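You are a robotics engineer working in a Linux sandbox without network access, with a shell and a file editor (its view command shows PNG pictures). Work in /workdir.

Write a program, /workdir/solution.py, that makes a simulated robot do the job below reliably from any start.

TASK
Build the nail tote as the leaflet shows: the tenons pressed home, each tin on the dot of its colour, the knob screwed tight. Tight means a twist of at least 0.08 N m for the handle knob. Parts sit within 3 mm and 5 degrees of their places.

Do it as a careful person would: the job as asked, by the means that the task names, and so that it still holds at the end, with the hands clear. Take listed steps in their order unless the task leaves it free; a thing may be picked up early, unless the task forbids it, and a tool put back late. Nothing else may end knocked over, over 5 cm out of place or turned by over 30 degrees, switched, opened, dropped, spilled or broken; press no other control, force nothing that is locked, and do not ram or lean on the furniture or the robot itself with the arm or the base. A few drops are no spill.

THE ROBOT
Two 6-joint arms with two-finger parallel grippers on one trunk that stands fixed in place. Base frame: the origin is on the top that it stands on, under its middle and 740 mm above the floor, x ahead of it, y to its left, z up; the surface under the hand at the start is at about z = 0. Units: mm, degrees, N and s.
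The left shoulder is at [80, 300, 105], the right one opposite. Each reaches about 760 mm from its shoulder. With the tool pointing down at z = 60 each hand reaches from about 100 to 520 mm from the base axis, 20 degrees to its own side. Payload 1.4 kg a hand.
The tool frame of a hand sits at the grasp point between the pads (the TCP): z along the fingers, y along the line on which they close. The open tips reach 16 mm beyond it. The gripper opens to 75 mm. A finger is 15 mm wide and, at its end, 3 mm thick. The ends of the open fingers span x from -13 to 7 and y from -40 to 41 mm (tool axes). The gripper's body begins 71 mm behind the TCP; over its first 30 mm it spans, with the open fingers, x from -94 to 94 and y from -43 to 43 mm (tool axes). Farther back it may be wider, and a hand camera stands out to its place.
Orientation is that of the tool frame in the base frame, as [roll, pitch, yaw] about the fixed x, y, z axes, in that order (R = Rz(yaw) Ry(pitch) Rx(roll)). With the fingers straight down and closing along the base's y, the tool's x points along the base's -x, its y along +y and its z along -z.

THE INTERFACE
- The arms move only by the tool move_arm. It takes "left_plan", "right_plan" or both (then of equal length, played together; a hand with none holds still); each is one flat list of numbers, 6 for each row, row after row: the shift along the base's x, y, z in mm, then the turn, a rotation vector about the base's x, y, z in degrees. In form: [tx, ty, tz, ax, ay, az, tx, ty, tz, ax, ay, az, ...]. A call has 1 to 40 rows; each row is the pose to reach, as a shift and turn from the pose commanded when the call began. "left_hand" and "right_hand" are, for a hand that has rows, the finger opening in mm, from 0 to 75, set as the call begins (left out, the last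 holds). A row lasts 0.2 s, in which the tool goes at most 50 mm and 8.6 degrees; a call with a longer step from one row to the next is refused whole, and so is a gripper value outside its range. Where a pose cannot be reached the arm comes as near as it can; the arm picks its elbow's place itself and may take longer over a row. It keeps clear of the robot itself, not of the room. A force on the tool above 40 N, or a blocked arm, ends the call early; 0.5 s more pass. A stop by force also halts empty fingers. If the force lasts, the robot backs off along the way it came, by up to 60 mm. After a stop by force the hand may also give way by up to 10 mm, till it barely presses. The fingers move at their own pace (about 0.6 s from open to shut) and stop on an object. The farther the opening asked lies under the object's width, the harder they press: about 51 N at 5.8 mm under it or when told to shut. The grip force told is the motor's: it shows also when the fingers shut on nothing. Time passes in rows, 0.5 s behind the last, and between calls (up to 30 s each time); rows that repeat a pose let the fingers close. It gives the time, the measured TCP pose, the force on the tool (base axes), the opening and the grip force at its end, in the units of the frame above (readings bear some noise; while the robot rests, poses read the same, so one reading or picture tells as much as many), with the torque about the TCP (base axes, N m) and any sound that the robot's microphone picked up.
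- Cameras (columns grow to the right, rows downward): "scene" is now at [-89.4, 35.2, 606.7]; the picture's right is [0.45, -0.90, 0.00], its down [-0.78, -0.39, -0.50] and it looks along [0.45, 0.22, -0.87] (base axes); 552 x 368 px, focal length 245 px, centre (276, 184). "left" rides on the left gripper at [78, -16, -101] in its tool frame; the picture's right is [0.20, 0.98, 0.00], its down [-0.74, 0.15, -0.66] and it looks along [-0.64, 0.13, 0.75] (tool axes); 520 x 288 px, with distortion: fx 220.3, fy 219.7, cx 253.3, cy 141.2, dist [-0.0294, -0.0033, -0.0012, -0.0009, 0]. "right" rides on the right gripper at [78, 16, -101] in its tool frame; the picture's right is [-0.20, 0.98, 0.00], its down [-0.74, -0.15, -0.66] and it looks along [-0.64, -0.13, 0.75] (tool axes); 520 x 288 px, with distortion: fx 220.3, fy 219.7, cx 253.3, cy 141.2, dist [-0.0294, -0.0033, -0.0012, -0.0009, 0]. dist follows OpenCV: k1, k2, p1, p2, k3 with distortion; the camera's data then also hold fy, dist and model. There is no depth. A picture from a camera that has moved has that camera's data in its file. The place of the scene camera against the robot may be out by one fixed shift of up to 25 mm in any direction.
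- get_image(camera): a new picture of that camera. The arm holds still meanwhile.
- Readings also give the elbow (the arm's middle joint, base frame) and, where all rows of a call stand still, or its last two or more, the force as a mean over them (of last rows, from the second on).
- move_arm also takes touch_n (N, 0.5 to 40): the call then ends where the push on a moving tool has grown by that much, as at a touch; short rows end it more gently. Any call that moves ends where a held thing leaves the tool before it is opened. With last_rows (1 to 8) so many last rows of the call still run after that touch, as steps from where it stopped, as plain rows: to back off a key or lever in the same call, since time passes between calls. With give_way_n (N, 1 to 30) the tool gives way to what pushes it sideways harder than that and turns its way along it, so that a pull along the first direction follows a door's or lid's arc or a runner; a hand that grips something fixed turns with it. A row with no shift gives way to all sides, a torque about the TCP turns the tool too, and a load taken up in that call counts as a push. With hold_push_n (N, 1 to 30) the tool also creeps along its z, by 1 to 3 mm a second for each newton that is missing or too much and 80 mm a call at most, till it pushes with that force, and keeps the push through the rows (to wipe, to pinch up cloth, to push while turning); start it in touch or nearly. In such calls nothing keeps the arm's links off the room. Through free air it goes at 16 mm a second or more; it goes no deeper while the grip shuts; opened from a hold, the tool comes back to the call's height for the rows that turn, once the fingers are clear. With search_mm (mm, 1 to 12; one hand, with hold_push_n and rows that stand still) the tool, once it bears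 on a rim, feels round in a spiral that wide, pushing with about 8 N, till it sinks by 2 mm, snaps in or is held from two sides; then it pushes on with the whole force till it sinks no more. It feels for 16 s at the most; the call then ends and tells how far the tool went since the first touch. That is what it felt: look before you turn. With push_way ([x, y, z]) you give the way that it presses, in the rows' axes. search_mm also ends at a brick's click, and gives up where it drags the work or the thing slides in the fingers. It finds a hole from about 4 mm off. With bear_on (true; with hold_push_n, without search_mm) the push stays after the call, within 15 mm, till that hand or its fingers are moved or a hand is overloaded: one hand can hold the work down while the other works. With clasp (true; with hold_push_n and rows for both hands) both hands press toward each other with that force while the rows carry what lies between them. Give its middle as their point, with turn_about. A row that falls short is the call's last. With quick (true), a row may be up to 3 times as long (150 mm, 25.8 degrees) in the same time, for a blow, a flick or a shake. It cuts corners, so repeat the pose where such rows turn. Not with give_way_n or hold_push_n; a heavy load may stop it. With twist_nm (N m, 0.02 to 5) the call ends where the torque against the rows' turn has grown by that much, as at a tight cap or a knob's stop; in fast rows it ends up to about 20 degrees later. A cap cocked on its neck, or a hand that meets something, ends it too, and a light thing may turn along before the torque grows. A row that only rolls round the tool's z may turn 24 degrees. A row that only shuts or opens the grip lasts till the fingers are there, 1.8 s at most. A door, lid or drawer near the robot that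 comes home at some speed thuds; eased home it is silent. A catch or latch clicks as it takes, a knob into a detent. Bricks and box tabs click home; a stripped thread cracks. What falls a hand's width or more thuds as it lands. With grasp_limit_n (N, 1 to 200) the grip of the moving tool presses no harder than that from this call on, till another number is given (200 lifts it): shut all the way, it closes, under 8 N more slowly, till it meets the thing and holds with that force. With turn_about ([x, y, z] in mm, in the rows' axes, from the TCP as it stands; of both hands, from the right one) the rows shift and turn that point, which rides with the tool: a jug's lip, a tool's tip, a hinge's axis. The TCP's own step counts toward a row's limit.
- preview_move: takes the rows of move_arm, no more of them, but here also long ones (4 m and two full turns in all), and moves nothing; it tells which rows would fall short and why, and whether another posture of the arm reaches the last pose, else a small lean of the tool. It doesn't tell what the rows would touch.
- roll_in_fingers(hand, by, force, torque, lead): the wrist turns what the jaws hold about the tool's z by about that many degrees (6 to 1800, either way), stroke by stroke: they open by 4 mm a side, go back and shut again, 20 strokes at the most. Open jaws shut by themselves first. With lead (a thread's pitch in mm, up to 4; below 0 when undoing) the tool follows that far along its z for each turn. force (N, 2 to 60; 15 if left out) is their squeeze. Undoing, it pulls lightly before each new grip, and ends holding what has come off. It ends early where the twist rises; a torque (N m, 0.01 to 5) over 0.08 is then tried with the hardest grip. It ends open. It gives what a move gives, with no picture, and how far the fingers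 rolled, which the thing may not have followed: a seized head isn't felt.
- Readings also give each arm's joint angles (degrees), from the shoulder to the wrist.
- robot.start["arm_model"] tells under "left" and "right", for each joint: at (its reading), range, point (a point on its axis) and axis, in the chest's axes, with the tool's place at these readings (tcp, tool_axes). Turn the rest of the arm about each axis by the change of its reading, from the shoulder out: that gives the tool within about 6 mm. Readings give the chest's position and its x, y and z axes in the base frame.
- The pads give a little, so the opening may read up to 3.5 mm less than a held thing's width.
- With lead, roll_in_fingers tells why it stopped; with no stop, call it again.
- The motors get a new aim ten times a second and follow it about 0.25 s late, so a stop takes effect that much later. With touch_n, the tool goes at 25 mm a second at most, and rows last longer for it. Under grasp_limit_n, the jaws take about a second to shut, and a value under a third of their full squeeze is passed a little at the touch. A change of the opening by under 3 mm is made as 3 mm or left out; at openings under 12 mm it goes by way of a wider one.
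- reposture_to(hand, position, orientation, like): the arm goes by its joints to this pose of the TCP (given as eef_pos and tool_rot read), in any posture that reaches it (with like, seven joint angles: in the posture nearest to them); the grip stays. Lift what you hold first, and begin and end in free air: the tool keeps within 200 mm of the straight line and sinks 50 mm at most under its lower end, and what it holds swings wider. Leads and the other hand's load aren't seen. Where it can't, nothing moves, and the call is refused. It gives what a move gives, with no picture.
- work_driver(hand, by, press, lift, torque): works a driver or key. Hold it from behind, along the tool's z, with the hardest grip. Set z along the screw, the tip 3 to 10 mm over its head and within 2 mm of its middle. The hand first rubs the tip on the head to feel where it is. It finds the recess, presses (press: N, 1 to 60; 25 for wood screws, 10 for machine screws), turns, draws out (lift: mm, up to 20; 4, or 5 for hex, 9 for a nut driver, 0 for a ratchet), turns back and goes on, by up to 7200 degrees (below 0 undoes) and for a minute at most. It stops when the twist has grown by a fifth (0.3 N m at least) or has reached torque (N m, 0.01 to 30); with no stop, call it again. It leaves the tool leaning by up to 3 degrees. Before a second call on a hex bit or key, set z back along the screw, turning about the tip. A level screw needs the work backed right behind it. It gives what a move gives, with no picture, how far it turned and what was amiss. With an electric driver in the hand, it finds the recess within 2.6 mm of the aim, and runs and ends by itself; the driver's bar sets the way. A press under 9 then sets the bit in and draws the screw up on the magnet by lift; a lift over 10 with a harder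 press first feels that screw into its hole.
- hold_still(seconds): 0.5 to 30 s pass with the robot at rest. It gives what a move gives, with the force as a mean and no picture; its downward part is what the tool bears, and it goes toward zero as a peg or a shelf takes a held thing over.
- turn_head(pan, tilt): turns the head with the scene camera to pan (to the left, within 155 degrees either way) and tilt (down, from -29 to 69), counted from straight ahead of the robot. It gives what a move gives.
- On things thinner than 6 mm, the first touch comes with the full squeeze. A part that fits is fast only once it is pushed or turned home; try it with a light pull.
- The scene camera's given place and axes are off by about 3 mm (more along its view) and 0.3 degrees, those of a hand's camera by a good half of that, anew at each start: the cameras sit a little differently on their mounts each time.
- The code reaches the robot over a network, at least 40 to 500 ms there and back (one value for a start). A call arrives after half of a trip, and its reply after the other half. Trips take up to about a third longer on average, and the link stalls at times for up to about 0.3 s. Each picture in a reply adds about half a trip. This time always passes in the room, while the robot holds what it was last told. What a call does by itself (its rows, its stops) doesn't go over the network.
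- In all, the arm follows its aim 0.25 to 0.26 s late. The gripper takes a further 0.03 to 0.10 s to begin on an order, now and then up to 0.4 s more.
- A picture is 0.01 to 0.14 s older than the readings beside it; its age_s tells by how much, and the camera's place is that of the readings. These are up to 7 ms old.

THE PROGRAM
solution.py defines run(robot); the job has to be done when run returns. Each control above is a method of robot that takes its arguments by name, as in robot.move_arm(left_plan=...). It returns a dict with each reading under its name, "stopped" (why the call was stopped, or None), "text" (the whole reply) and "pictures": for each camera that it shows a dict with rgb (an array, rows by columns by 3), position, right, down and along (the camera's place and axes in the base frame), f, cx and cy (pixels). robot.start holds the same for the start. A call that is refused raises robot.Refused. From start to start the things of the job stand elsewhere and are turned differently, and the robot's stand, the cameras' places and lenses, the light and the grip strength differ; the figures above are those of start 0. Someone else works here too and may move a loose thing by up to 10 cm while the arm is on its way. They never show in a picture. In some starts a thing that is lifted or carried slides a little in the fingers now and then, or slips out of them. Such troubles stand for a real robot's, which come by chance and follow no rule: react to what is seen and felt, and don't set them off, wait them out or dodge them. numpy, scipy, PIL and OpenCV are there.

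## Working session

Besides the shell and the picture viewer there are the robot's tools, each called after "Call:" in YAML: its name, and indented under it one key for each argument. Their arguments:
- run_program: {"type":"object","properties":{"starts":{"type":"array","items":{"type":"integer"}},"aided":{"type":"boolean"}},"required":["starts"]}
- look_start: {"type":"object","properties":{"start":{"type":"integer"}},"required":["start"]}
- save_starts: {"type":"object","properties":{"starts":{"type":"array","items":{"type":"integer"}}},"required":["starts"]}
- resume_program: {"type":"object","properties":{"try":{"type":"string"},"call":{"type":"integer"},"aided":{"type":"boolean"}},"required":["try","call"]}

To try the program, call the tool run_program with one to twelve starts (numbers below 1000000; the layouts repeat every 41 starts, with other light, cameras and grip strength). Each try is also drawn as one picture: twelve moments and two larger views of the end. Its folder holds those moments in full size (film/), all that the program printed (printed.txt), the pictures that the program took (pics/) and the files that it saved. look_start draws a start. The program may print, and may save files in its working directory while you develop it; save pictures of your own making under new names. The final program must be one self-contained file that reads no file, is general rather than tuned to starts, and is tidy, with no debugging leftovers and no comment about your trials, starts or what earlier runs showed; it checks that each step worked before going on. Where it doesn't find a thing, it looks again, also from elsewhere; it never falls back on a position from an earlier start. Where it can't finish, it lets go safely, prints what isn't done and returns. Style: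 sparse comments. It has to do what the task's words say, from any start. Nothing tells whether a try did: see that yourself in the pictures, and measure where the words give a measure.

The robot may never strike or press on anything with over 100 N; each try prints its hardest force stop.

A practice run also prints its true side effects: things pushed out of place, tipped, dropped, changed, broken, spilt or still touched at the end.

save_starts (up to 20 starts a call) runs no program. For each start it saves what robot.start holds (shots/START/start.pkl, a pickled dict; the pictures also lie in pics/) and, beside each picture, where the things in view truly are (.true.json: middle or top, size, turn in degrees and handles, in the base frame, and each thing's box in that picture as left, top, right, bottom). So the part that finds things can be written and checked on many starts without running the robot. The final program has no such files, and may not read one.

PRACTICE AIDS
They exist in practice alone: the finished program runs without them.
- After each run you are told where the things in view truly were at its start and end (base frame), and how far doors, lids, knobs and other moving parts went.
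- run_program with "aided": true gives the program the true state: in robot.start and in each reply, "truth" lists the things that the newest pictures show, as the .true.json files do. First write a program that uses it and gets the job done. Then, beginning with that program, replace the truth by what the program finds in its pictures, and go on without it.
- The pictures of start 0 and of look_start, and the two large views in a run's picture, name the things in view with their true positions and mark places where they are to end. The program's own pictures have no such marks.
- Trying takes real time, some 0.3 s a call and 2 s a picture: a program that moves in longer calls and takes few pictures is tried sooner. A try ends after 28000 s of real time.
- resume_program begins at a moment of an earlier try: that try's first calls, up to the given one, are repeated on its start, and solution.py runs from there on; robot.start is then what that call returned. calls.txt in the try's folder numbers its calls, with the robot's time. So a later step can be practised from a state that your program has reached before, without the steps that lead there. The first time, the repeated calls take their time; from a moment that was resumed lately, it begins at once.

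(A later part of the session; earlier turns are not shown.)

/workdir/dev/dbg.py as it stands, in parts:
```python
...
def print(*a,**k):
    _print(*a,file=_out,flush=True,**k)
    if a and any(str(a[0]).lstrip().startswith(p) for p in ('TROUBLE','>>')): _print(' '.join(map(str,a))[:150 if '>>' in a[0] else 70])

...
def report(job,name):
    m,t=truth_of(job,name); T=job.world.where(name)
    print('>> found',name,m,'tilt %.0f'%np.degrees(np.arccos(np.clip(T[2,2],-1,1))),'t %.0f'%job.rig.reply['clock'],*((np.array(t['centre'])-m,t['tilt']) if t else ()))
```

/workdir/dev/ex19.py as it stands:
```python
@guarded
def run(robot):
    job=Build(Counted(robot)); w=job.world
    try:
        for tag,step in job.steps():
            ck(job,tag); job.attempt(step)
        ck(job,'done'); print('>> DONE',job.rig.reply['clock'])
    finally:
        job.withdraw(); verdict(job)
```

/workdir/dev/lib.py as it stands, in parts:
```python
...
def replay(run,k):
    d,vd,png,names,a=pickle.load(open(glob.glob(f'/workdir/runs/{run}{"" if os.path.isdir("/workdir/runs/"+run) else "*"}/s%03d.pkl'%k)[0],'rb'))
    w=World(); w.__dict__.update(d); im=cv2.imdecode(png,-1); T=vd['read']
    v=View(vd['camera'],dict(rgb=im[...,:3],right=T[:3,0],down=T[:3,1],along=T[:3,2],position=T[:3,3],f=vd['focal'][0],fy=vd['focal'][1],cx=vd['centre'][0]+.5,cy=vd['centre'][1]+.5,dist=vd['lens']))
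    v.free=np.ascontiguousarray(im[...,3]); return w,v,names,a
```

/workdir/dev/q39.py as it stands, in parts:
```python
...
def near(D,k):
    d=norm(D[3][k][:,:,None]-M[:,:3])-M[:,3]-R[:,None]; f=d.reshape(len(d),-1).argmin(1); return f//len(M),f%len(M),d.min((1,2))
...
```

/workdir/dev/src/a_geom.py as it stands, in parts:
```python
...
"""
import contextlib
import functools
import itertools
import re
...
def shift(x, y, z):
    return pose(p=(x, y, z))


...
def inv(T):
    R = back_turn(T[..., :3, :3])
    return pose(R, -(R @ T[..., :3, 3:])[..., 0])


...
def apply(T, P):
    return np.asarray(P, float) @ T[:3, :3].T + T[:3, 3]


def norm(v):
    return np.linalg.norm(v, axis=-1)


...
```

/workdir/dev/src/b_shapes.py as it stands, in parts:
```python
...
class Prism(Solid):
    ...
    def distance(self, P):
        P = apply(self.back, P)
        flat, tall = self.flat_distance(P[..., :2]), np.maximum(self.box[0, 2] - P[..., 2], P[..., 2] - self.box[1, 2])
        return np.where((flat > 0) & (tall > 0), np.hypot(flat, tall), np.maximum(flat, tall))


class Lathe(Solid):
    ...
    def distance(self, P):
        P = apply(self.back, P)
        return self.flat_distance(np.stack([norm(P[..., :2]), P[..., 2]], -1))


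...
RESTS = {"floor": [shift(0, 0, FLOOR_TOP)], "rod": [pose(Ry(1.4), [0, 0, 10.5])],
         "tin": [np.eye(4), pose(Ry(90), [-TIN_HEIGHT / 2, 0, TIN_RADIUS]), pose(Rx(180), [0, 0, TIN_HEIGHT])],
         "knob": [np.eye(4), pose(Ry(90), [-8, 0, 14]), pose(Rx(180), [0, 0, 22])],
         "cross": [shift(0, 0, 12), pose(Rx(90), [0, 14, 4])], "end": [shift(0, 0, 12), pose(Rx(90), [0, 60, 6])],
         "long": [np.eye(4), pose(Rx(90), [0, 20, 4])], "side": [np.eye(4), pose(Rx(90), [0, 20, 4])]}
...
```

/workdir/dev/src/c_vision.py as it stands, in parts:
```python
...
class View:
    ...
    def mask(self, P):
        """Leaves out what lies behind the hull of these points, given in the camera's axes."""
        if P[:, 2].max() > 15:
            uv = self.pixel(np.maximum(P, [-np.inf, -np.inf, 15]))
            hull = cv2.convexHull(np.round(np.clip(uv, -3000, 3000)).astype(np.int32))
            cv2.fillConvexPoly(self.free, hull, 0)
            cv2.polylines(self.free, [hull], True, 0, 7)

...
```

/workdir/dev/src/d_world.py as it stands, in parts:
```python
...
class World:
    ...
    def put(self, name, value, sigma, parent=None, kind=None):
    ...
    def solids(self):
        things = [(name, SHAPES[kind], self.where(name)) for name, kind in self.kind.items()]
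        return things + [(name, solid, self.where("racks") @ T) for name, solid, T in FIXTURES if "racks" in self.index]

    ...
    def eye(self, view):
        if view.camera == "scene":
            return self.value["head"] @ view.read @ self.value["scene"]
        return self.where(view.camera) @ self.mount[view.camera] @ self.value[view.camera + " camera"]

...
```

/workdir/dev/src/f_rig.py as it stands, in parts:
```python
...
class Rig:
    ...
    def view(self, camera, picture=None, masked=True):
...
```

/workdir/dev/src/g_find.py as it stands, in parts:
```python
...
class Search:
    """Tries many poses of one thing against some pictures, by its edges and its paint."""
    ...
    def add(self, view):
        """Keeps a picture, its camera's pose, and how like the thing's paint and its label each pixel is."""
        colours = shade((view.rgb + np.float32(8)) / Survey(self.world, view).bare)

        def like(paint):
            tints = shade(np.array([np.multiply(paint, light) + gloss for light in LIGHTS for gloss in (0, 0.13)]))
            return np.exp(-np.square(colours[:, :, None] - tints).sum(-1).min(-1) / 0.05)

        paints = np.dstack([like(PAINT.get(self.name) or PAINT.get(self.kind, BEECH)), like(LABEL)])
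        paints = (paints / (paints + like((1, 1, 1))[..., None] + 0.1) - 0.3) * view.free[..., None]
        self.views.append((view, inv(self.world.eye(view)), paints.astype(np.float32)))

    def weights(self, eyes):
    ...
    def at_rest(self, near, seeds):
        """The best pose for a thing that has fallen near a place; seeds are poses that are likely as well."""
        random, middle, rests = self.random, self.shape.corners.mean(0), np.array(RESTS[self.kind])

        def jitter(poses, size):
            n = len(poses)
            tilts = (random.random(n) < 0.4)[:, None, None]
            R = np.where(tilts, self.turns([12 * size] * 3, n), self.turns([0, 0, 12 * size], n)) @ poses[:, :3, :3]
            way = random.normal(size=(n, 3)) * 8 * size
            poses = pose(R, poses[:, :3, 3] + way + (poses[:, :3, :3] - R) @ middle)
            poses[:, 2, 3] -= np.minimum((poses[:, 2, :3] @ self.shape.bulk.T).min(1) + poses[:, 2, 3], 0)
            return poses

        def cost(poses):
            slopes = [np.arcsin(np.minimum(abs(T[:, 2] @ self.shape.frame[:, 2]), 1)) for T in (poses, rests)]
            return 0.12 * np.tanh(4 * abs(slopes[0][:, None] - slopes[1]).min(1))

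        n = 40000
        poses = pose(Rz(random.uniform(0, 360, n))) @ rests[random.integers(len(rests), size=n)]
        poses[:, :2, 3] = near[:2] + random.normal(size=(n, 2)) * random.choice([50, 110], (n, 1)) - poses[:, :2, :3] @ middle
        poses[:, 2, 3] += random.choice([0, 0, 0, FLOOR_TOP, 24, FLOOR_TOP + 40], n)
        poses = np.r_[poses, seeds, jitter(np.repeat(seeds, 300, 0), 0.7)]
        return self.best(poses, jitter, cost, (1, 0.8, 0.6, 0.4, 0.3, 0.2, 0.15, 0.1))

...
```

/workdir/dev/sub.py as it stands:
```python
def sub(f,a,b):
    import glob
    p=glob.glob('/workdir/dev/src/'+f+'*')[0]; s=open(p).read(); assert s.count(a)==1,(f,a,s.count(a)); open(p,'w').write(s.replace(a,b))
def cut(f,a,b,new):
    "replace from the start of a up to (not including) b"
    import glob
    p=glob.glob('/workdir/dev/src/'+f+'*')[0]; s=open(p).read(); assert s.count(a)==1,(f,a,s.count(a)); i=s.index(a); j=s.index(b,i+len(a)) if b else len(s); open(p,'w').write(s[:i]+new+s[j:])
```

```bash
cd /workdir/dev; head -12 src/a_geom.py; cat > _e.py <<'EOF'
from sub import *
sub('g_find','''        paints = (paints / (paints + like((1, 1, 1))[..., None] + 0.1) - 0.3) * view.free[..., None]
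        self.views.append((view, inv(self.world.eye(view)), paints.astype(np.float32)))
''','''        back, unexplained = inv(self.world.eye(view)), copy.deepcopy(view)
        for name, solid, T in self.world.solids():
            if name != self.name and (name == "board" or self.kind in ("end", "side") and solid is self.shape):
                unexplained.mask(apply(back @ T, solid.corners))
        paints = (paints / (paints + like((1, 1, 1))[..., None] + 0.1) - 0.3) * unexplained.free[..., None]
        self.views.append((view, back, paints.astype(np.float32)))
''')
sub('g_find','''            return 0.12 * np.tanh(4 * abs(slopes[0][:, None] - slopes[1]).min(1))
''','''            P = poses[:, :3, :3] @ middle + poses[:, :3, 3]
            inside = np.min([solid.distance(apply(back, P)) for solid, back in others], 0) < 0
            far = norm(P[:, :2] - near[:2]) / 250
            return 0.12 * np.tanh(4 * abs(slopes[0][:, None] - slopes[1]).min(1)) + 0.2 * np.tanh(far * far) + 0.2 * inside
''')
sub('g_find','''        random, middle, rests = self.random, self.shape.corners.mean(0), np.array(RESTS[self.kind])
''','''        random, middle, rests = self.random, self.shape.corners.mean(0), np.array(RESTS[self.kind])
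        others = [(solid, inv(T)) for name, solid, T in self.world.solids() if name not in (self.name, "rails")]
''')
sub('a_geom','import contextlib\n','import contextlib\nimport copy\n')
EOF
python3 _e.py; cat > q41.py <<'EOF'
from lib import *
import sys
# run name near pics...
def go(run,name,near,pics):
    S=None; seeds=[shift(*near)]; ims=[]
    for k in pics:
        w,v,_,_=replay(run,k); w.put(name,shift(0,0,-500),np.zeros(6))
        if S is None: S=Search(w,name)
        S.world=w; S.add(v); t0=time.time(); T,s=S.at_rest(np.array(near,float),np.array(seeds)); seeds.append(T)
        print(run,name,k,v.camera,'%.2f'%s,apply(T,S.shape.corners.mean(0)),'tilt %.0f'%np.degrees(np.arccos(T[2,2])),'%.1fs'%(time.time()-t0))
go('049_start4','white',[231,-206,54],[100])
go('049_start6','black',[324,11,94],[109,110,112,114,116])
go('049_start16','side 2',[427,-1,156],[94,95,97])
EOF
python3 q41.py; grep -A26 "LOST black" ../runs/049_start6/log.txt | cut -c1-150; python3 q26.py '04*'
```

```text
"""Builds the nail tote: floor, cross dividers, ends, long divider, sides, tins, rod, knob.

Lengths are in mm, angles in degrees, poses are 4 x 4 matrices in the base frame.
"""
import contextlib
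import functools
import itertools
import re

import cv2
import numpy as np

049_start4 white 100 scene 0.96 [ 239.93 -208.96   19.74] tilt 90 2.6s
049_start6 black 109 scene 0.80 [386.38 -63.45  29.  ] tilt 0 2.7s
049_start6 black 110 left 0.39 [  63.09 -226.3    33.28] tilt 90 5.3s
049_start6 black 112 left 0.30 [  61.65 -223.15   25.9 ] tilt 71 7.7s
049_start6 black 114 left 0.28 [  67.93 -229.92   19.94] tilt 90 10.1s
049_start6 black 116 left 0.28 [  51.43 -287.22   45.59] tilt 180 13.3s
049_start16 side 2 94 scene 0.96 [458.44  18.75  10.47] tilt 90 2.4s
049_start16 side 2 95 left 0.91 [451.34  18.25  17.78] tilt 90 4.2s
049_start16 side 2 97 right 0.80 [451.46  18.54  17.84] tilt 93 6.2s
>> LOST black right t 600.4 [323.9  11.2  94.1  -0.4   2.2  39.6]
  see 108 s floor 0.62 long 0.78 side1 0.73 side2 0.73 cross1 0.64 cross2 0.65 end1 0.66 end2 0.67 rod 0.36 white 0.56
  see 109 s floor 0.61 long 0.72 side1 0.63 side2 0.71 cross1 0.62 cross2 0.60 end1 0.67 end2 0.70 rod 0.32 white 0.54
  see 110 l red 0.63 blue 0.61
  see 111 l 
  hunt black left 0.56 0 1.8 [  84.6 -217.7   20.   -98.6  -40.9   95.9]
  see 112 l blue 0.54
  see 113 l 
  hunt black left 0.51 0 12.6 [  96.5 -211.5   19.9 -116.   -20.4  116.2]
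  see 114 l blue 0.51
  see 115 l 
  hunt black left 0.46 0 0.7 [  97.  -211.3   20.  -112.4  -26.1  111.8]
  see 116 l red 0.53 blue 0.57
  see 117 l black 0.30
  hunt black left 0.5 0.3 1.3 [  95.8 -209.9   20.  -118.4  -19.6  118.6]
  TROUBLE the black is not where it was 117 [('recover', 2362), ('hunt', 1596)]
  see 118 s floor 0.61 long 0.75 side1 0.74 side2 0.74 cross1 0.63 cross2 0.65 end1 0.63 end2 0.67 rod 0.30 white 0.55
  see 119 s floor 0.60 long 0.72 side1 0.64 side2 0.72 cross1 0.62 cross2 0.62 end1 0.67 end2 0.71 rod 0.32 white 0.57
  see 120 l floor 0.35 long 0.64 side1 0.44 side2 0.54 cross1 0.56 cross2 0.51 end1 0.44 end2 0.38 rod 0.26 white 0.20 orange 0.53 red 0.43 blue 0.55
  see 121 l black 0.60
  hunt black left 0.8 0.6 249.0 [386.4 -63.6   0.    0.    0.   60. ]
  see 122 r floor 0.46 long 0.70 side1 0.62 cross1 0.71 cross2 0.64 end1 0.48 end2 0.37 rod 0.50 white 0.37 knob 0.54
  see 123 r black 0.66
  hunt black right 0.84 0.66 0.8 [387.  -64.1   0.    0.    0.   58.7]
>> found black [386.7 -64.3  29. ] tilt 0 t 752 [-1.7  1.3 -0. ] 0
  tin right 16.7 20.0
  see 124 r floor 0.54 side1 0.71 cross1 0.50 cross2 0.57 end1 0.57 end2 0.64 rod 0.44 black 0.58
042_start11 blue s 0.71 e12 t0/0 3s | l 0.64 e18 t0/0 6s | l 0.48 e18 t0/0 9s
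042_start12 orange s 0.68 e14 t0/0 3s | l 0.67 e17 t0/0 6s | l 0.37 e17 t0/0 8s | r 0.43 e17 t0/0 11s
046_start20 red s 0.63 e9 t0/0 3s | l 0.70 e11 t0/0 6s | l 0.68 e10 t0/0 9s | r 0.65 e10 t0/0 12s
046_start4 end 2 s 0.66 e11 t90/90 3s | l 0.60 e9 t90/90 5s | l 0.49 e8 t90/90 7s | r 0.48 e10 t90/90 10s
047_start16 floor s 1.27 e12 t0/0 4s | l 1.06 e12 t0/0 7s | l 0.88 e13 t0/0 11s | r 0.72 e13 t0/0 15s
047_start16 floor s 1.29 e12 t0/0 3s | l 1.06 e13 t0/0 7s | l 0.87 e13 t0/0 10s | r 0.84 e13 t0/0 14s
047_start25 end 1 s 0.64 e7 t90/90 3s | l 0.57 e10 t90/90 5s | l 0.51 e11 t90/90 7s | r 0.52 e10 t90/90 10s
```

```bash
cd /workdir/dev; sed -n '/^def block/,/^SHAPES/p;/^class Solid/,/^def /p' src/b_shapes.py | head -120; sed -n '/^SHAPES/,/^RESTS/p' src/b_shapes.py
```

```text
class Solid:
    """A body made from a flat outline, in its own frame, with points along its edges.

    An edge of kind 0 shows only as a silhouette, 1 is a crease, 2 a flat mark. The faces that meet there have
    the normals n1, n2 and reach as far as w1, w2.
    """

    def __init__(self, frame, box, loops, edges):
        self.frame, self.back, self.box = frame, inv(frame), np.array(box, float)
        self.corner = np.min(loops[0], 0) - 20
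        mask = np.zeros(np.ceil((np.max(loops[0], 0) + 20 - self.corner) * 2).astype(int)[::-1], np.uint8)
        for k, loop in enumerate(loops):
            cv2.fillPoly(mask, [np.round((loop - self.corner) * 32).astype(np.int32)], int(k == 0), shift=4)
        self.field = (cv2.distanceTransform(1 - mask, cv2.DIST_L2, 5) - cv2.distanceTransform(mask, cv2.DIST_L2, 5)) / 2
        rows = []
        for a, b, *faces, kind in edges:
            length = norm(b - a)
            n = max(1, round(length / 2.5))
            rows += [np.r_[a + (b - a) * (k + 0.5) / n, unit(b - a), np.ravel(faces), kind, length / n] for k in range(n)]
        rows = np.array(rows)
        self.points, self.kind, self.step = apply(frame, rows[:, :3]), rows[:, 18], rows[:, 19]
        self.way, self.n1, self.n2, self.w1, self.w2 = (rows[:, k:k + 3] @ frame[:3, :3].T for k in range(3, 18, 3))
        inward = np.r_[self.w1, self.w2]
        self.skin = np.tile(self.points, (2, 1)) + unit(inward) * np.minimum(0.4 * norm(inward), 5)[:, None]
        self.corners = apply(frame, list(itertools.product(*self.box.T)))
        ticks = (np.linspace(a, b, int((b - a) / 18) + 2) for a, b in self.box.T)
        grid = apply(frame, list(itertools.product(*ticks)))
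        self.bulk = np.r_[grid[self.distance(grid) < 1], self.points[::len(self.points) // 43 + 1]]

    def flat_distance(self, P):
        cell = (P - self.corner) * 2
        inside = np.clip(cell, 0, np.array(self.field.shape[::-1]) - 1)
        index = np.round(inside).astype(int)
        return self.field[index[..., 1], index[..., 0]] + 0.4 * norm(cell - inside)

    def hides(self, eye, P):
        """Which of the points the body hides from the eye."""
        ray, out = unit(P - eye), np.zeros(len(P), bool)
        way = ray @ self.frame[:3, :3]
        t = (self.box[:, None] - apply(self.back, eye)) / np.where(abs(way) < 1e-9, 1e-9, way)
        t0, t1 = np.maximum(t.min(0).max(1), 0), np.minimum(t.max(0).min(1), norm(P - eye) - 1)
        i = np.flatnonzero(t0 < t1)
        if len(i):
            t = t0[i, None] + (t1 - t0)[i, None] * np.linspace(0.03, 0.97, 14)
            out[i] = (self.distance(eye + ray[i, None] * t[..., None]) < -1).any(1)
        return out


class Prism(Solid):
    """An outline drawn out along z."""

    def __init__(self, outline, low, high, frame=np.eye(4), holes=(), marks=()):
        loops, edges = [np.array(outline, float), *(hole[::-1] for hole in holes)], []
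        for loop in loops:
            for a, b, c in self.runs(loop):
                n1, n2 = np.cross(unit(b - a), UP), np.cross(unit(c - b), UP)
                edges += [(a + z * UP, b + z * UP, n1, s * UP, s * (low - high) * UP, -15 * n1, 1)
                          for z, s in ((low, -1), (high, 1))]
                edges.append((b + low * UP, b + high * UP, n1, n2, a - b, c - b, n1 @ n2 < 0.8))
        edges += [(a + high * UP, b + high * UP, UP, UP, UP, UP, 2) for loop in marks for a, b, _ in self.runs(loop)]
        super().__init__(frame, [[*loops[0].min(0), low], [*loops[0].max(0), high]], loops, edges)

    @staticmethod
    def runs(loop):
        loop = np.c_[loop, np.zeros(len(loop))]
        return zip(loop, np.roll(loop, -1, 0), np.roll(loop, -2, 0))

    def distance(self, P):
        P = apply(self.back, P)
        flat, tall = self.flat_distance(P[..., :2]), np.maximum(self.box[0, 2] - P[..., 2], P[..., 2] - self.box[1, 2])
        return np.where((flat > 0) & (tall > 0), np.hypot(flat, tall), np.maximum(flat, tall))


class Lathe(Solid):
    """A profile of (radius, z) turned about z; where it runs straight through a point, that ring is a mark."""

    def __init__(self, profile, frame=np.eye(4)):
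        profile, edges = np.array(profile, float), []
        line = np.insert(profile, 1, 0, 1)
        before, after = Rz(-4.5), Rz(4.5)
        for a, b, c in zip(line, line[1:], line[2:]):
            n1, n2 = np.cross([0, 1, 0], unit(b - a)), np.cross([0, 1, 0], unit(c - b))
            kind = 2 if n1 @ n2 > 0.999 else n1 @ n2 < 0.6
            facet = [(before @ b, after @ b, n1, n2, a - b, c - b, kind)]
            facet += [(after @ b, after @ c, n2, after @ after @ n2, UP, UP, 0)] * int(c[0] > 0)
            edges += [(*(np.array(edge[:6]) @ R), edge[6]) for edge in facet for R in Rz(np.arange(0, 360, 9))]
        (radius, high), low = profile.max(0), profile[:, 1].min()
        super().__init__(frame, [[-radius, -radius, low], [radius, radius, high]],
                         [np.r_[profile, profile[::-1] * [-1, 1]]], edges)

    def distance(self, P):
        P = apply(self.back, P)
        return self.flat_distance(np.stack([norm(P[..., :2]), P[..., 2]], -1))


def circle(r, x=0.0, y=0.0, n=40):
def block(length, width, low, high):
    return Prism(rectangle(length, width), low, high)


def panel(half, thickness, holes=()):
    """An upright board, x along it and z up, from the right half of its outline."""
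    outline = list(half) + [(-x, z) for x, z in half[::-1]]
    return Prism(outline, -thickness / 2, thickness / 2, pose(Rx(90)), holes)


def notch(x, width, mouth, way=1):
    a, b = x - way * width / 2, x + way * width / 2
    return [(a, mouth), (a, 20), (b, 20), (b, mouth)]


# The tote's own frame lies in the middle of the floor's top face, with x toward the knob.
FLOOR_TOP, CROSS_X, END_X, SIDE_Y, ROD_Z = 14.0, 31.0, 96.0, 58.0, 130.0
TIN_RADIUS, TIN_HEIGHT = 20.0, 58.0
DOTS = {"white": (-62.5, 29), "black": (0, 29), "orange": (62.5, 29),
        "red": (-62.5, -29), "yellow": (0, -29), "blue": (62.5, -29)}
ROUND = (*DOTS, "knob")
SLOTS = [rectangle(width, 60, s * x) for x, width in ((CROSS_X, 8), (END_X, 12)) for s in (-1, 1)]
FOOT = [(30, -12), (30, 0), (72, 0), (72, 40)] + notch(SIDE_Y, 8.8, 40, -1)
SHAPES = {
SHAPES = {
    "floor": Prism(rectangle(235.5, 149.5), -FLOOR_TOP, 0, marks=[circle(11, *at, n=24) for at in DOTS.values()] + SLOTS),
    "cross": panel(FOOT + [(4.3, 40), (4.3, 20)], 8),
    "end": panel(FOOT + [(46, 40), (23, 120), (20, 144), (9, 154)], 12, [circle(8.5, 0, ROD_Z, 24)]),
    "long": panel(notch(CROSS_X, 8.8, 0) + [(89, 0), (89, 40)], 8),
    "side": panel(notch(CROSS_X, 8.8, 0) + notch(END_X, 12.8, 0) + [(115, 0), (115, 40)], 8),
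    "rod": Lathe([(0, -113), (13, -113), (13, -103), (8, -103), (8, 102), (7, 103), (3.6, 103), (3.6, 111), (0, 113)],
                 pose(Ry(90))),
    "tin": Lathe([(0, 0), *((TIN_RADIUS, z) for z in (0, 10, 34.5, TIN_HEIGHT)), (0, TIN_HEIGHT)]),
    "knob": Lathe([(0, 0), (14, 0), (14, 12), (13.2, 15), (11.4, 17.6), (8.4, 19.9), (4.5, 21.4), (0, 22)]),
}

# How each kind can rest on the table: as the job takes it first, then tipped over.
RESTS = {"floor": [shift(0, 0, FLOOR_TOP)], "rod": [pose(Ry(1.4), [0, 0, 10.5])],
```

```bash
cd /workdir/dev; wc -l src/*.py dbg.py ex19.py; ls /workdir/runs | tail -5
```

```text
   199 src/a_geom.py
   159 src/b_shapes.py
   124 src/c_vision.py
   242 src/d_world.py
   159 src/e_room.py
   297 src/f_rig.py
   231 src/g_find.py
   406 src/h_hands.py
   267 src/i_job.py
   223 src/j_handle.py
   132 src/k_run.py
   128 dbg.py
     9 ex19.py
  2576 total
049_start4
049_start6
050_start3
050_start4
051_start3
```

```bash
cd /workdir/dev; cat src/a_geom.py src/b_shapes.py
```

```text
"""Builds the nail tote: floor, cross dividers, ends, long divider, sides, tins, rod, knob.

Lengths are in mm, angles in degrees, poses are 4 x 4 matrices in the base frame.
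"""
import contextlib
import copy
import functools
import itertools
import re

import cv2
import numpy as np


# ---------------------------------------------------------------- geometry

UP = np.array([0.0, 0.0, 1.0])


def rotv(v):
    return cv2.Rodrigues(np.radians(np.asarray(v, float)))[0]


def vrot(R):
    v = np.array([R[2, 1] - R[1, 2], R[0, 2] - R[2, 0], R[1, 0] - R[0, 1]]) / 2
    s, c = np.linalg.norm(v), (np.trace(R) - 1) / 2
    if s < 1e-6:
        return np.degrees(v if c > 0 else cv2.Rodrigues(R)[0].ravel())
    return np.degrees(v * np.arctan2(s, c) / s)


def about(axis, angle):
    a, i, j = np.radians(angle), (axis + 1) % 3, (axis + 2) % 3
    R = np.zeros(np.shape(a) + (3, 3))
    R[..., axis, axis] = 1
    R[..., i, i] = R[..., j, j] = np.cos(a)
    R[..., j, i] = np.sin(a)
    R[..., i, j] = -R[..., j, i]
    return R


def Rx(a):
    return about(0, a)


def Ry(a):
    return about(1, a)


def Rz(a):
    return about(2, a)


def pose(R=np.eye(3), p=(0, 0, 0)):
    T = np.zeros(R.shape[:-2] + (4, 4))
    T[..., :3, :3], T[..., :3, 3], T[..., 3, 3] = R, p, 1
    return T


def shift(x, y, z):
    return pose(p=(x, y, z))


def back_turn(R):
    return np.swapaxes(R, -1, -2)


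def inv(T):
    R = back_turn(T[..., :3, :3])
    return pose(R, -(R @ T[..., :3, 3:])[..., 0])


def nudge(v):
    return pose(rotv(v[3:]), v[:3])


def offset(T):
    return np.r_[T[:3, 3], vrot(T[:3, :3])]


def apply(T, P):
    return np.asarray(P, float) @ T[:3, :3].T + T[:3, 3]


def norm(v):
    return np.linalg.norm(v, axis=-1)


def unit(v):
    return v / np.maximum(norm(v), 1e-9)[..., None]


def wrap(a, period=360):
    return (a + period / 2) % period - period / 2


def heading(v):
    return np.degrees(np.arctan2(v[..., 1], v[..., 0]))


def blend(A, B, t):
    turn = rotv(t * vrot(B[:3, :3] @ A[:3, :3].T))
    return pose(turn @ A[:3, :3], A[:3, 3] + t * (B[:3, 3] - A[:3, 3]))


def down(yaw=0.0, tilt=0.0):
    """Fingers down, the camera looking toward yaw; tilt swings the fingers that way."""
    return Rz(yaw) @ Ry(-tilt) @ np.diag([-1.0, 1.0, -1.0])


# ---------------------------------------------------------------- arm kinematics

SIGN, OTHER = {"left": 1, "right": -1}, {"left": "right", "right": "left"}
UPPER_ARM, FOREARM, FOREARM_BEND, WRIST = 264.0, 252.2, 13.78, 74.0
HAND = np.array([44.0, 0.0, 165.7])
LIMITS = np.array([[-148, 173], [-88, 118], [24, 175], [-88, 88], [2, 178], [-118, 118]], float)
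# Balls (x, y, z, radius) that fill the mast and, as each arm meets them, both shoulders.
MAST = [[-4, 0, 25, 52], [1, 0, 70, 36], [-4, 0, 110, 24], [-9, 0, 150, 19], [-17, 0, 190, 17], [-28, 0, 230, 17],
        [-38, 0, 270, 17], [-48, 0, 315, 18], [-58, 0, 360, 20], [-66, 0, 420, 30], [-80, 0, 500, 57], [-90, 0, 600, 87]]
BODY = {side: np.array(MAST + [[60, 300 * s, 108, 61], [60, -300 * s, 95, 42]], float) for side, s in SIGN.items()}


def mount_gaps(P):
    """How far these points are from the boxes that the robot keeps clear round the mounts of its arms."""
    out = np.stack([abs(P[..., 0] - 59.5) - 34, abs(abs(P[..., 1]) - 300) - 109, P[..., 2] - 61])
    return np.sqrt(np.square(np.maximum(out, 0)).sum(0)) + np.minimum(out.max(0), 0)


def arm_base(side):
    return np.array([60.0, 300.0 * SIGN[side], 105.0])


def links(side, q):
    """The tool's pose, and the places of shoulder, elbow and both wrist joints."""
    s, q = SIGN[side], np.moveaxis(q, -1, 0)
    A = Rz(-s * q[0])
    shoulder = arm_base(side) + A[..., 0] * 20
    elbow = shoulder + (A @ Ry(q[1]))[..., 2] * UPPER_ARM
    wrist = elbow + (A @ Ry(q[1] + q[2] - FOREARM_BEND))[..., 2] * FOREARM
    B = A @ Ry(q[1] + q[2] + q[3])
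    knuckle = wrist + B[..., 2] * WRIST
    R = B @ Rx(-s * (q[4] - 90)) @ Rz(-s * q[5])
    return pose(R, knuckle + R @ HAND), (shoulder, elbow, wrist, knuckle)


def fk(side, q):
    return links(side, q)[0]


def ik(side, T):
    """Joint angles for a tool pose; the elbow comes out straight where the pose is too far."""
    s, R = SIGN[side], T[..., :3, :3]
    w = T[..., :3, 3] - R @ HAND - arm_base(side)
    swing = heading(w)
    R = Rz(-swing) @ R
    pitch = (heading(R[..., ::-2, 2]) + 60) % 360 - 60
    bend = np.degrees(np.arcsin(np.clip(-R[..., 1, 2], -1, 1)))
    u = np.stack([w[..., 2], norm(w[..., :2]) - 20], -1) - Ry(pitch)[..., ::-2, 2] * WRIST
    e = np.arccos(np.clip((norm(u) ** 2 - UPPER_ARM ** 2 - FOREARM ** 2) / (2 * UPPER_ARM * FOREARM), -1, 1))
    q1 = heading(u) - np.degrees(np.arctan2(FOREARM * np.sin(e), UPPER_ARM + FOREARM * np.cos(e)))
    q2 = np.degrees(e) + FOREARM_BEND
    roll = heading((Rx(-bend) @ Ry(-pitch) @ R)[..., 0])
    return np.stack([-s * swing, q1, q2, pitch - q1 - q2, 90 - s * bend, -s * roll], -1)


def slack(q):
    """Degrees left to a joint limit, a straight elbow, a wrist over the arm's base or a camera at the upper arm."""
    pitches = np.radians(np.cumsum(q[..., 1:4], -1) - [0, FOREARM_BEND, 0])
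    outreach = 20 + np.sin(pitches) @ [UPPER_ARM, FOREARM, WRIST]
    spare = np.minimum((q - LIMITS[:, 0]) * [1, 1, 0.4, 1, 1, 1], LIMITS[:, 1] - q).min(-1)
    folded = np.maximum(205 - q[..., 2] - q[..., 3], abs(q[..., 5]) - 24)
    return np.min([spare, (outreach - 90) / 5, folded], 0)


def jacobian(side, q):
    """Shift (mm) and turn (degrees) of the TCP, in base axes, for each degree of each joint."""
    T, (shoulder, elbow, wrist, knuckle) = links(side, q)
    s = SIGN[side]
    B = Rz(-s * q[0]) @ Ry(q[1] + q[2] + q[3])
    axes = np.array([[0, 0, -s], B[:, 1], B[:, 1], B[:, 1], -s * B[:, 0], -s * T[:3, 2]])
    points = np.array([arm_base(side), shoulder, elbow, wrist, knuckle, knuckle])
    return np.vstack([np.radians(np.cross(axes, T[:3, 3] - points)).T, axes.T])


def burden(side, q):
    """The torque (N m) that the arm's own weight puts on each joint."""
    T, (shoulder, elbow, wrist, knuckle) = links(side, q)
    B = Rz(-SIGN[side] * q[0]) @ Ry(q[1] + q[2] + q[3])
    at = np.array([(shoulder + elbow) / 2, (elbow + wrist) / 2, (wrist + knuckle) / 2, knuckle + 60 * T[:3, 2]])
    weight = np.array([13.0, 10.0, 4.4, 10.0])
    joints = zip((shoulder, elbow, wrist, knuckle), (B[:, 1],) * 3 + (-SIGN[side] * B[:, 0],))
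    torque = [weight[k:] @ (at[k:] - p) @ [a[1], -a[0], 0] / 1000 for k, (p, a) in enumerate(joints)]
    return np.r_[0, torque, 0]


def sag(side, q):
    return burden(side, q) * [0, 0.04, 0.05, 0.14, 0.12, 0]


# ---------------------------------------------------------------- the parts

class Solid:
    """A body made from a flat outline, in its own frame, with points along its edges.

    An edge of kind 0 shows only as a silhouette, 1 is a crease, 2 a flat mark. The faces that meet there have
    the normals n1, n2 and reach as far as w1, w2.
    """

    def __init__(self, frame, box, loops, edges):
        self.frame, self.back, self.box = frame, inv(frame), np.array(box, float)
        self.corner = np.min(loops[0], 0) - 20
        mask = np.zeros(np.ceil((np.max(loops[0], 0) + 20 - self.corner) * 2).astype(int)[::-1], np.uint8)
        for k, loop in enumerate(loops):
            cv2.fillPoly(mask, [np.round((loop - self.corner) * 32).astype(np.int32)], int(k == 0), shift=4)
        self.field = (cv2.distanceTransform(1 - mask, cv2.DIST_L2, 5) - cv2.distanceTransform(mask, cv2.DIST_L2, 5)) / 2
        rows = []
        for a, b, *faces, kind in edges:
            length = norm(b - a)
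            n = max(1, round(length / 2.5))
            rows += [np.r_[a + (b - a) * (k + 0.5) / n, unit(b - a), np.ravel(faces), kind, length / n] for k in range(n)]
        rows = np.array(rows)
        self.points, self.kind, self.step = apply(frame, rows[:, :3]), rows[:, 18], rows[:, 19]
        self.way, self.n1, self.n2, self.w1, self.w2 = (rows[:, k:k + 3] @ frame[:3, :3].T for k in range(3, 18, 3))
        inward = np.r_[self.w1, self.w2]
        self.skin = np.tile(self.points, (2, 1)) + unit(inward) * np.minimum(0.4 * norm(inward), 5)[:, None]
        self.corners = apply(frame, list(itertools.product(*self.box.T)))
        ticks = (np.linspace(a, b, int((b - a) / 18) + 2) for a, b in self.box.T)
        grid = apply(frame, list(itertools.product(*ticks)))
        self.bulk = np.r_[grid[self.distance(grid) < 1], self.points[::len(self.points) // 43 + 1]]

    def flat_distance(self, P):
        cell = (P - self.corner) * 2
        inside = np.clip(cell, 0, np.array(self.field.shape[::-1]) - 1)
        index = np.round(inside).astype(int)
        return self.field[index[..., 1], index[..., 0]] + 0.4 * norm(cell - inside)

    def hides(self, eye, P):
        """Which of the points the body hides from the eye."""
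        ray, out = unit(P - eye), np.zeros(len(P), bool)
        way = ray @ self.frame[:3, :3]
        t = (self.box[:, None] - apply(self.back, eye)) / np.where(abs(way) < 1e-9, 1e-9, way)
        t0, t1 = np.maximum(t.min(0).max(1), 0), np.minimum(t.max(0).min(1), norm(P - eye) - 1)
        i = np.flatnonzero(t0 < t1)
        if len(i):
            t = t0[i, None] + (t1 - t0)[i, None] * np.linspace(0.03, 0.97, 14)
            out[i] = (self.distance(eye + ray[i, None] * t[..., None]) < -1).any(1)
        return out


class Prism(Solid):
    """An outline drawn out along z."""

    def __init__(self, outline, low, high, frame=np.eye(4), holes=(), marks=()):
        loops, edges = [np.array(outline, float), *(hole[::-1] for hole in holes)], []
        for loop in loops:
            for a, b, c in self.runs(loop):
                n1, n2 = np.cross(unit(b - a), UP), np.cross(unit(c - b), UP)
                edges += [(a + z * UP, b + z * UP, n1, s * UP, s * (low - high) * UP, -15 * n1, 1)
                          for z, s in ((low, -1), (high, 1))]
                edges.append((b + low * UP, b + high * UP, n1, n2, a - b, c - b, n1 @ n2 < 0.8))
        edges += [(a + high * UP, b + high * UP, UP, UP, UP, UP, 2) for loop in marks for a, b, _ in self.runs(loop)]
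        super().__init__(frame, [[*loops[0].min(0), low], [*loops[0].max(0), high]], loops, edges)

    @staticmethod
    def runs(loop):
        loop = np.c_[loop, np.zeros(len(loop))]
        return zip(loop, np.roll(loop, -1, 0), np.roll(loop, -2, 0))

    def distance(self, P):
        P = apply(self.back, P)
        flat, tall = self.flat_distance(P[..., :2]), np.maximum(self.box[0, 2] - P[..., 2], P[..., 2] - self.box[1, 2])
        return np.where((flat > 0) & (tall > 0), np.hypot(flat, tall), np.maximum(flat, tall))


class Lathe(Solid):
    """A profile of (radius, z) turned about z; where it runs straight through a point, that ring is a mark."""

    def __init__(self, profile, frame=np.eye(4)):
        profile, edges = np.array(profile, float), []
        line = np.insert(profile, 1, 0, 1)
        before, after = Rz(-4.5), Rz(4.5)
        for a, b, c in zip(line, line[1:], line[2:]):
            n1, n2 = np.cross([0, 1, 0], unit(b - a)), np.cross([0, 1, 0], unit(c - b))
            kind = 2 if n1 @ n2 > 0.999 else n1 @ n2 < 0.6
            facet = [(before @ b, after @ b, n1, n2, a - b, c - b, kind)]
            facet += [(after @ b, after @ c, n2, after @ after @ n2, UP, UP, 0)] * int(c[0] > 0)
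            edges += [(*(np.array(edge[:6]) @ R), edge[6]) for edge in facet for R in Rz(np.arange(0, 360, 9))]
        (radius, high), low = profile.max(0), profile[:, 1].min()
        super().__init__(frame, [[-radius, -radius, low], [radius, radius, high]],
                         [np.r_[profile, profile[::-1] * [-1, 1]]], edges)

    def distance(self, P):
        P = apply(self.back, P)
        return self.flat_distance(np.stack([norm(P[..., :2]), P[..., 2]], -1))


def circle(r, x=0.0, y=0.0, n=40):
    a = np.arange(n) * 2 * np.pi / n
    return np.c_[x + r * np.cos(a), y + r * np.sin(a)]


def rectangle(w, h, x=0.0, y=0.0):
    return np.array([[-w, -h], [w, -h], [w, h], [-w, h]]) / 2 + [x, y]


def block(length, width, low, high):
    return Prism(rectangle(length, width), low, high)


def panel(half, thickness, holes=()):
    """An upright board, x along it and z up, from the right half of its outline."""
    outline = list(half) + [(-x, z) for x, z in half[::-1]]
    return Prism(outline, -thickness / 2, thickness / 2, pose(Rx(90)), holes)


def notch(x, width, mouth, way=1):
    a, b = x - way * width / 2, x + way * width / 2
    return [(a, mouth), (a, 20), (b, 20), (b, mouth)]


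# The tote's own frame lies in the middle of the floor's top face, with x toward the knob.
FLOOR_TOP, CROSS_X, END_X, SIDE_Y, ROD_Z = 14.0, 31.0, 96.0, 58.0, 130.0
TIN_RADIUS, TIN_HEIGHT = 20.0, 58.0
DOTS = {"white": (-62.5, 29), "black": (0, 29), "orange": (62.5, 29),
        "red": (-62.5, -29), "yellow": (0, -29), "blue": (62.5, -29)}
ROUND = (*DOTS, "knob")
SLOTS = [rectangle(width, 60, s * x) for x, width in ((CROSS_X, 8), (END_X, 12)) for s in (-1, 1)]
FOOT = [(30, -12), (30, 0), (72, 0), (72, 40)] + notch(SIDE_Y, 8.8, 40, -1)
SHAPES = {
    "floor": Prism(rectangle(235.5, 149.5), -FLOOR_TOP, 0, marks=[circle(11, *at, n=24) for at in DOTS.values()] + SLOTS),
    "cross": panel(FOOT + [(4.3, 40), (4.3, 20)], 8),
    "end": panel(FOOT + [(46, 40), (23, 120), (20, 144), (9, 154)], 12, [circle(8.5, 0, ROD_Z, 24)]),
    "long": panel(notch(CROSS_X, 8.8, 0) + [(89, 0), (89, 40)], 8),
    "side": panel(notch(CROSS_X, 8.8, 0) + notch(END_X, 12.8, 0) + [(115, 0), (115, 40)], 8),
    "rod": Lathe([(0, -113), (13, -113), (13, -103), (8, -103), (8, 102), (7, 103), (3.6, 103), (3.6, 111), (0, 113)],
                 pose(Ry(90))),
    "tin": Lathe([(0, 0), *((TIN_RADIUS, z) for z in (0, 10, 34.5, TIN_HEIGHT)), (0, TIN_HEIGHT)]),
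    "knob": Lathe([(0, 0), (14, 0), (14, 12), (13.2, 15), (11.4, 17.6), (8.4, 19.9), (4.5, 21.4), (0, 22)]),
}

# How each kind can rest on the table: as the job takes it first, then tipped over.
RESTS = {"floor": [shift(0, 0, FLOOR_TOP)], "rod": [pose(Ry(1.4), [0, 0, 10.5])],
         "tin": [np.eye(4), pose(Ry(90), [-TIN_HEIGHT / 2, 0, TIN_RADIUS]), pose(Rx(180), [0, 0, TIN_HEIGHT])],
         "knob": [np.eye(4), pose(Ry(90), [-8, 0, 14]), pose(Rx(180), [0, 0, 22])],
         "cross": [shift(0, 0, 12), pose(Rx(90), [0, 14, 4])], "end": [shift(0, 0, 12), pose(Rx(90), [0, 60, 6])],
         "long": [np.eye(4), pose(Rx(90), [0, 20, 4])], "side": [np.eye(4), pose(Rx(90), [0, 20, 4])]}
WEIGHT = {"floor": 3.0, "end": 1.5, "tin": 1.5, "cross": 0.5, "long": 0.5, "side": 0.6}

# The racks and the leaflet stand together, in a frame at the middle of the long divider's rack.
RACKED = {"long": pose(Rz(-90), [0, 0, 4]), "side 1": pose(Rz(-90), [40, 0, 4]), "side 2": pose(Rz(-90), [80, 0, 4]),
          "cross 1": shift(-125, 207, 16), "cross 2": shift(-125, 249, 16), "end 1": shift(-125, 291, 16),
          "end 2": shift(-125, 333, 16), "rod": pose(Rz(-90), [24, 250, 22])}
FIXTURES = [("rails", block(122, 160, 0, 24), shift(40, 0, 0)), ("rails", block(100, 170, 0, 24), shift(-125, 270, 0)),
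            ("cradle", panel([(55, 3), (55, 22), (65, 22), (65, 0)], 28), pose(Rz(90), [24, 255, 0])),
            ("other kit", block(40, 230, 0, 30), shift(10, -450, 0)),
            ("other kit", block(260, 300, 0, 50), shift(-10, -660, 0))]
FIXTURES += [("board", block(40, width, 0, 320), pose(Ry(22), [134, y, -8]))
             for y, width in ((15, 430), (-565, 440), (600, 440))]
```

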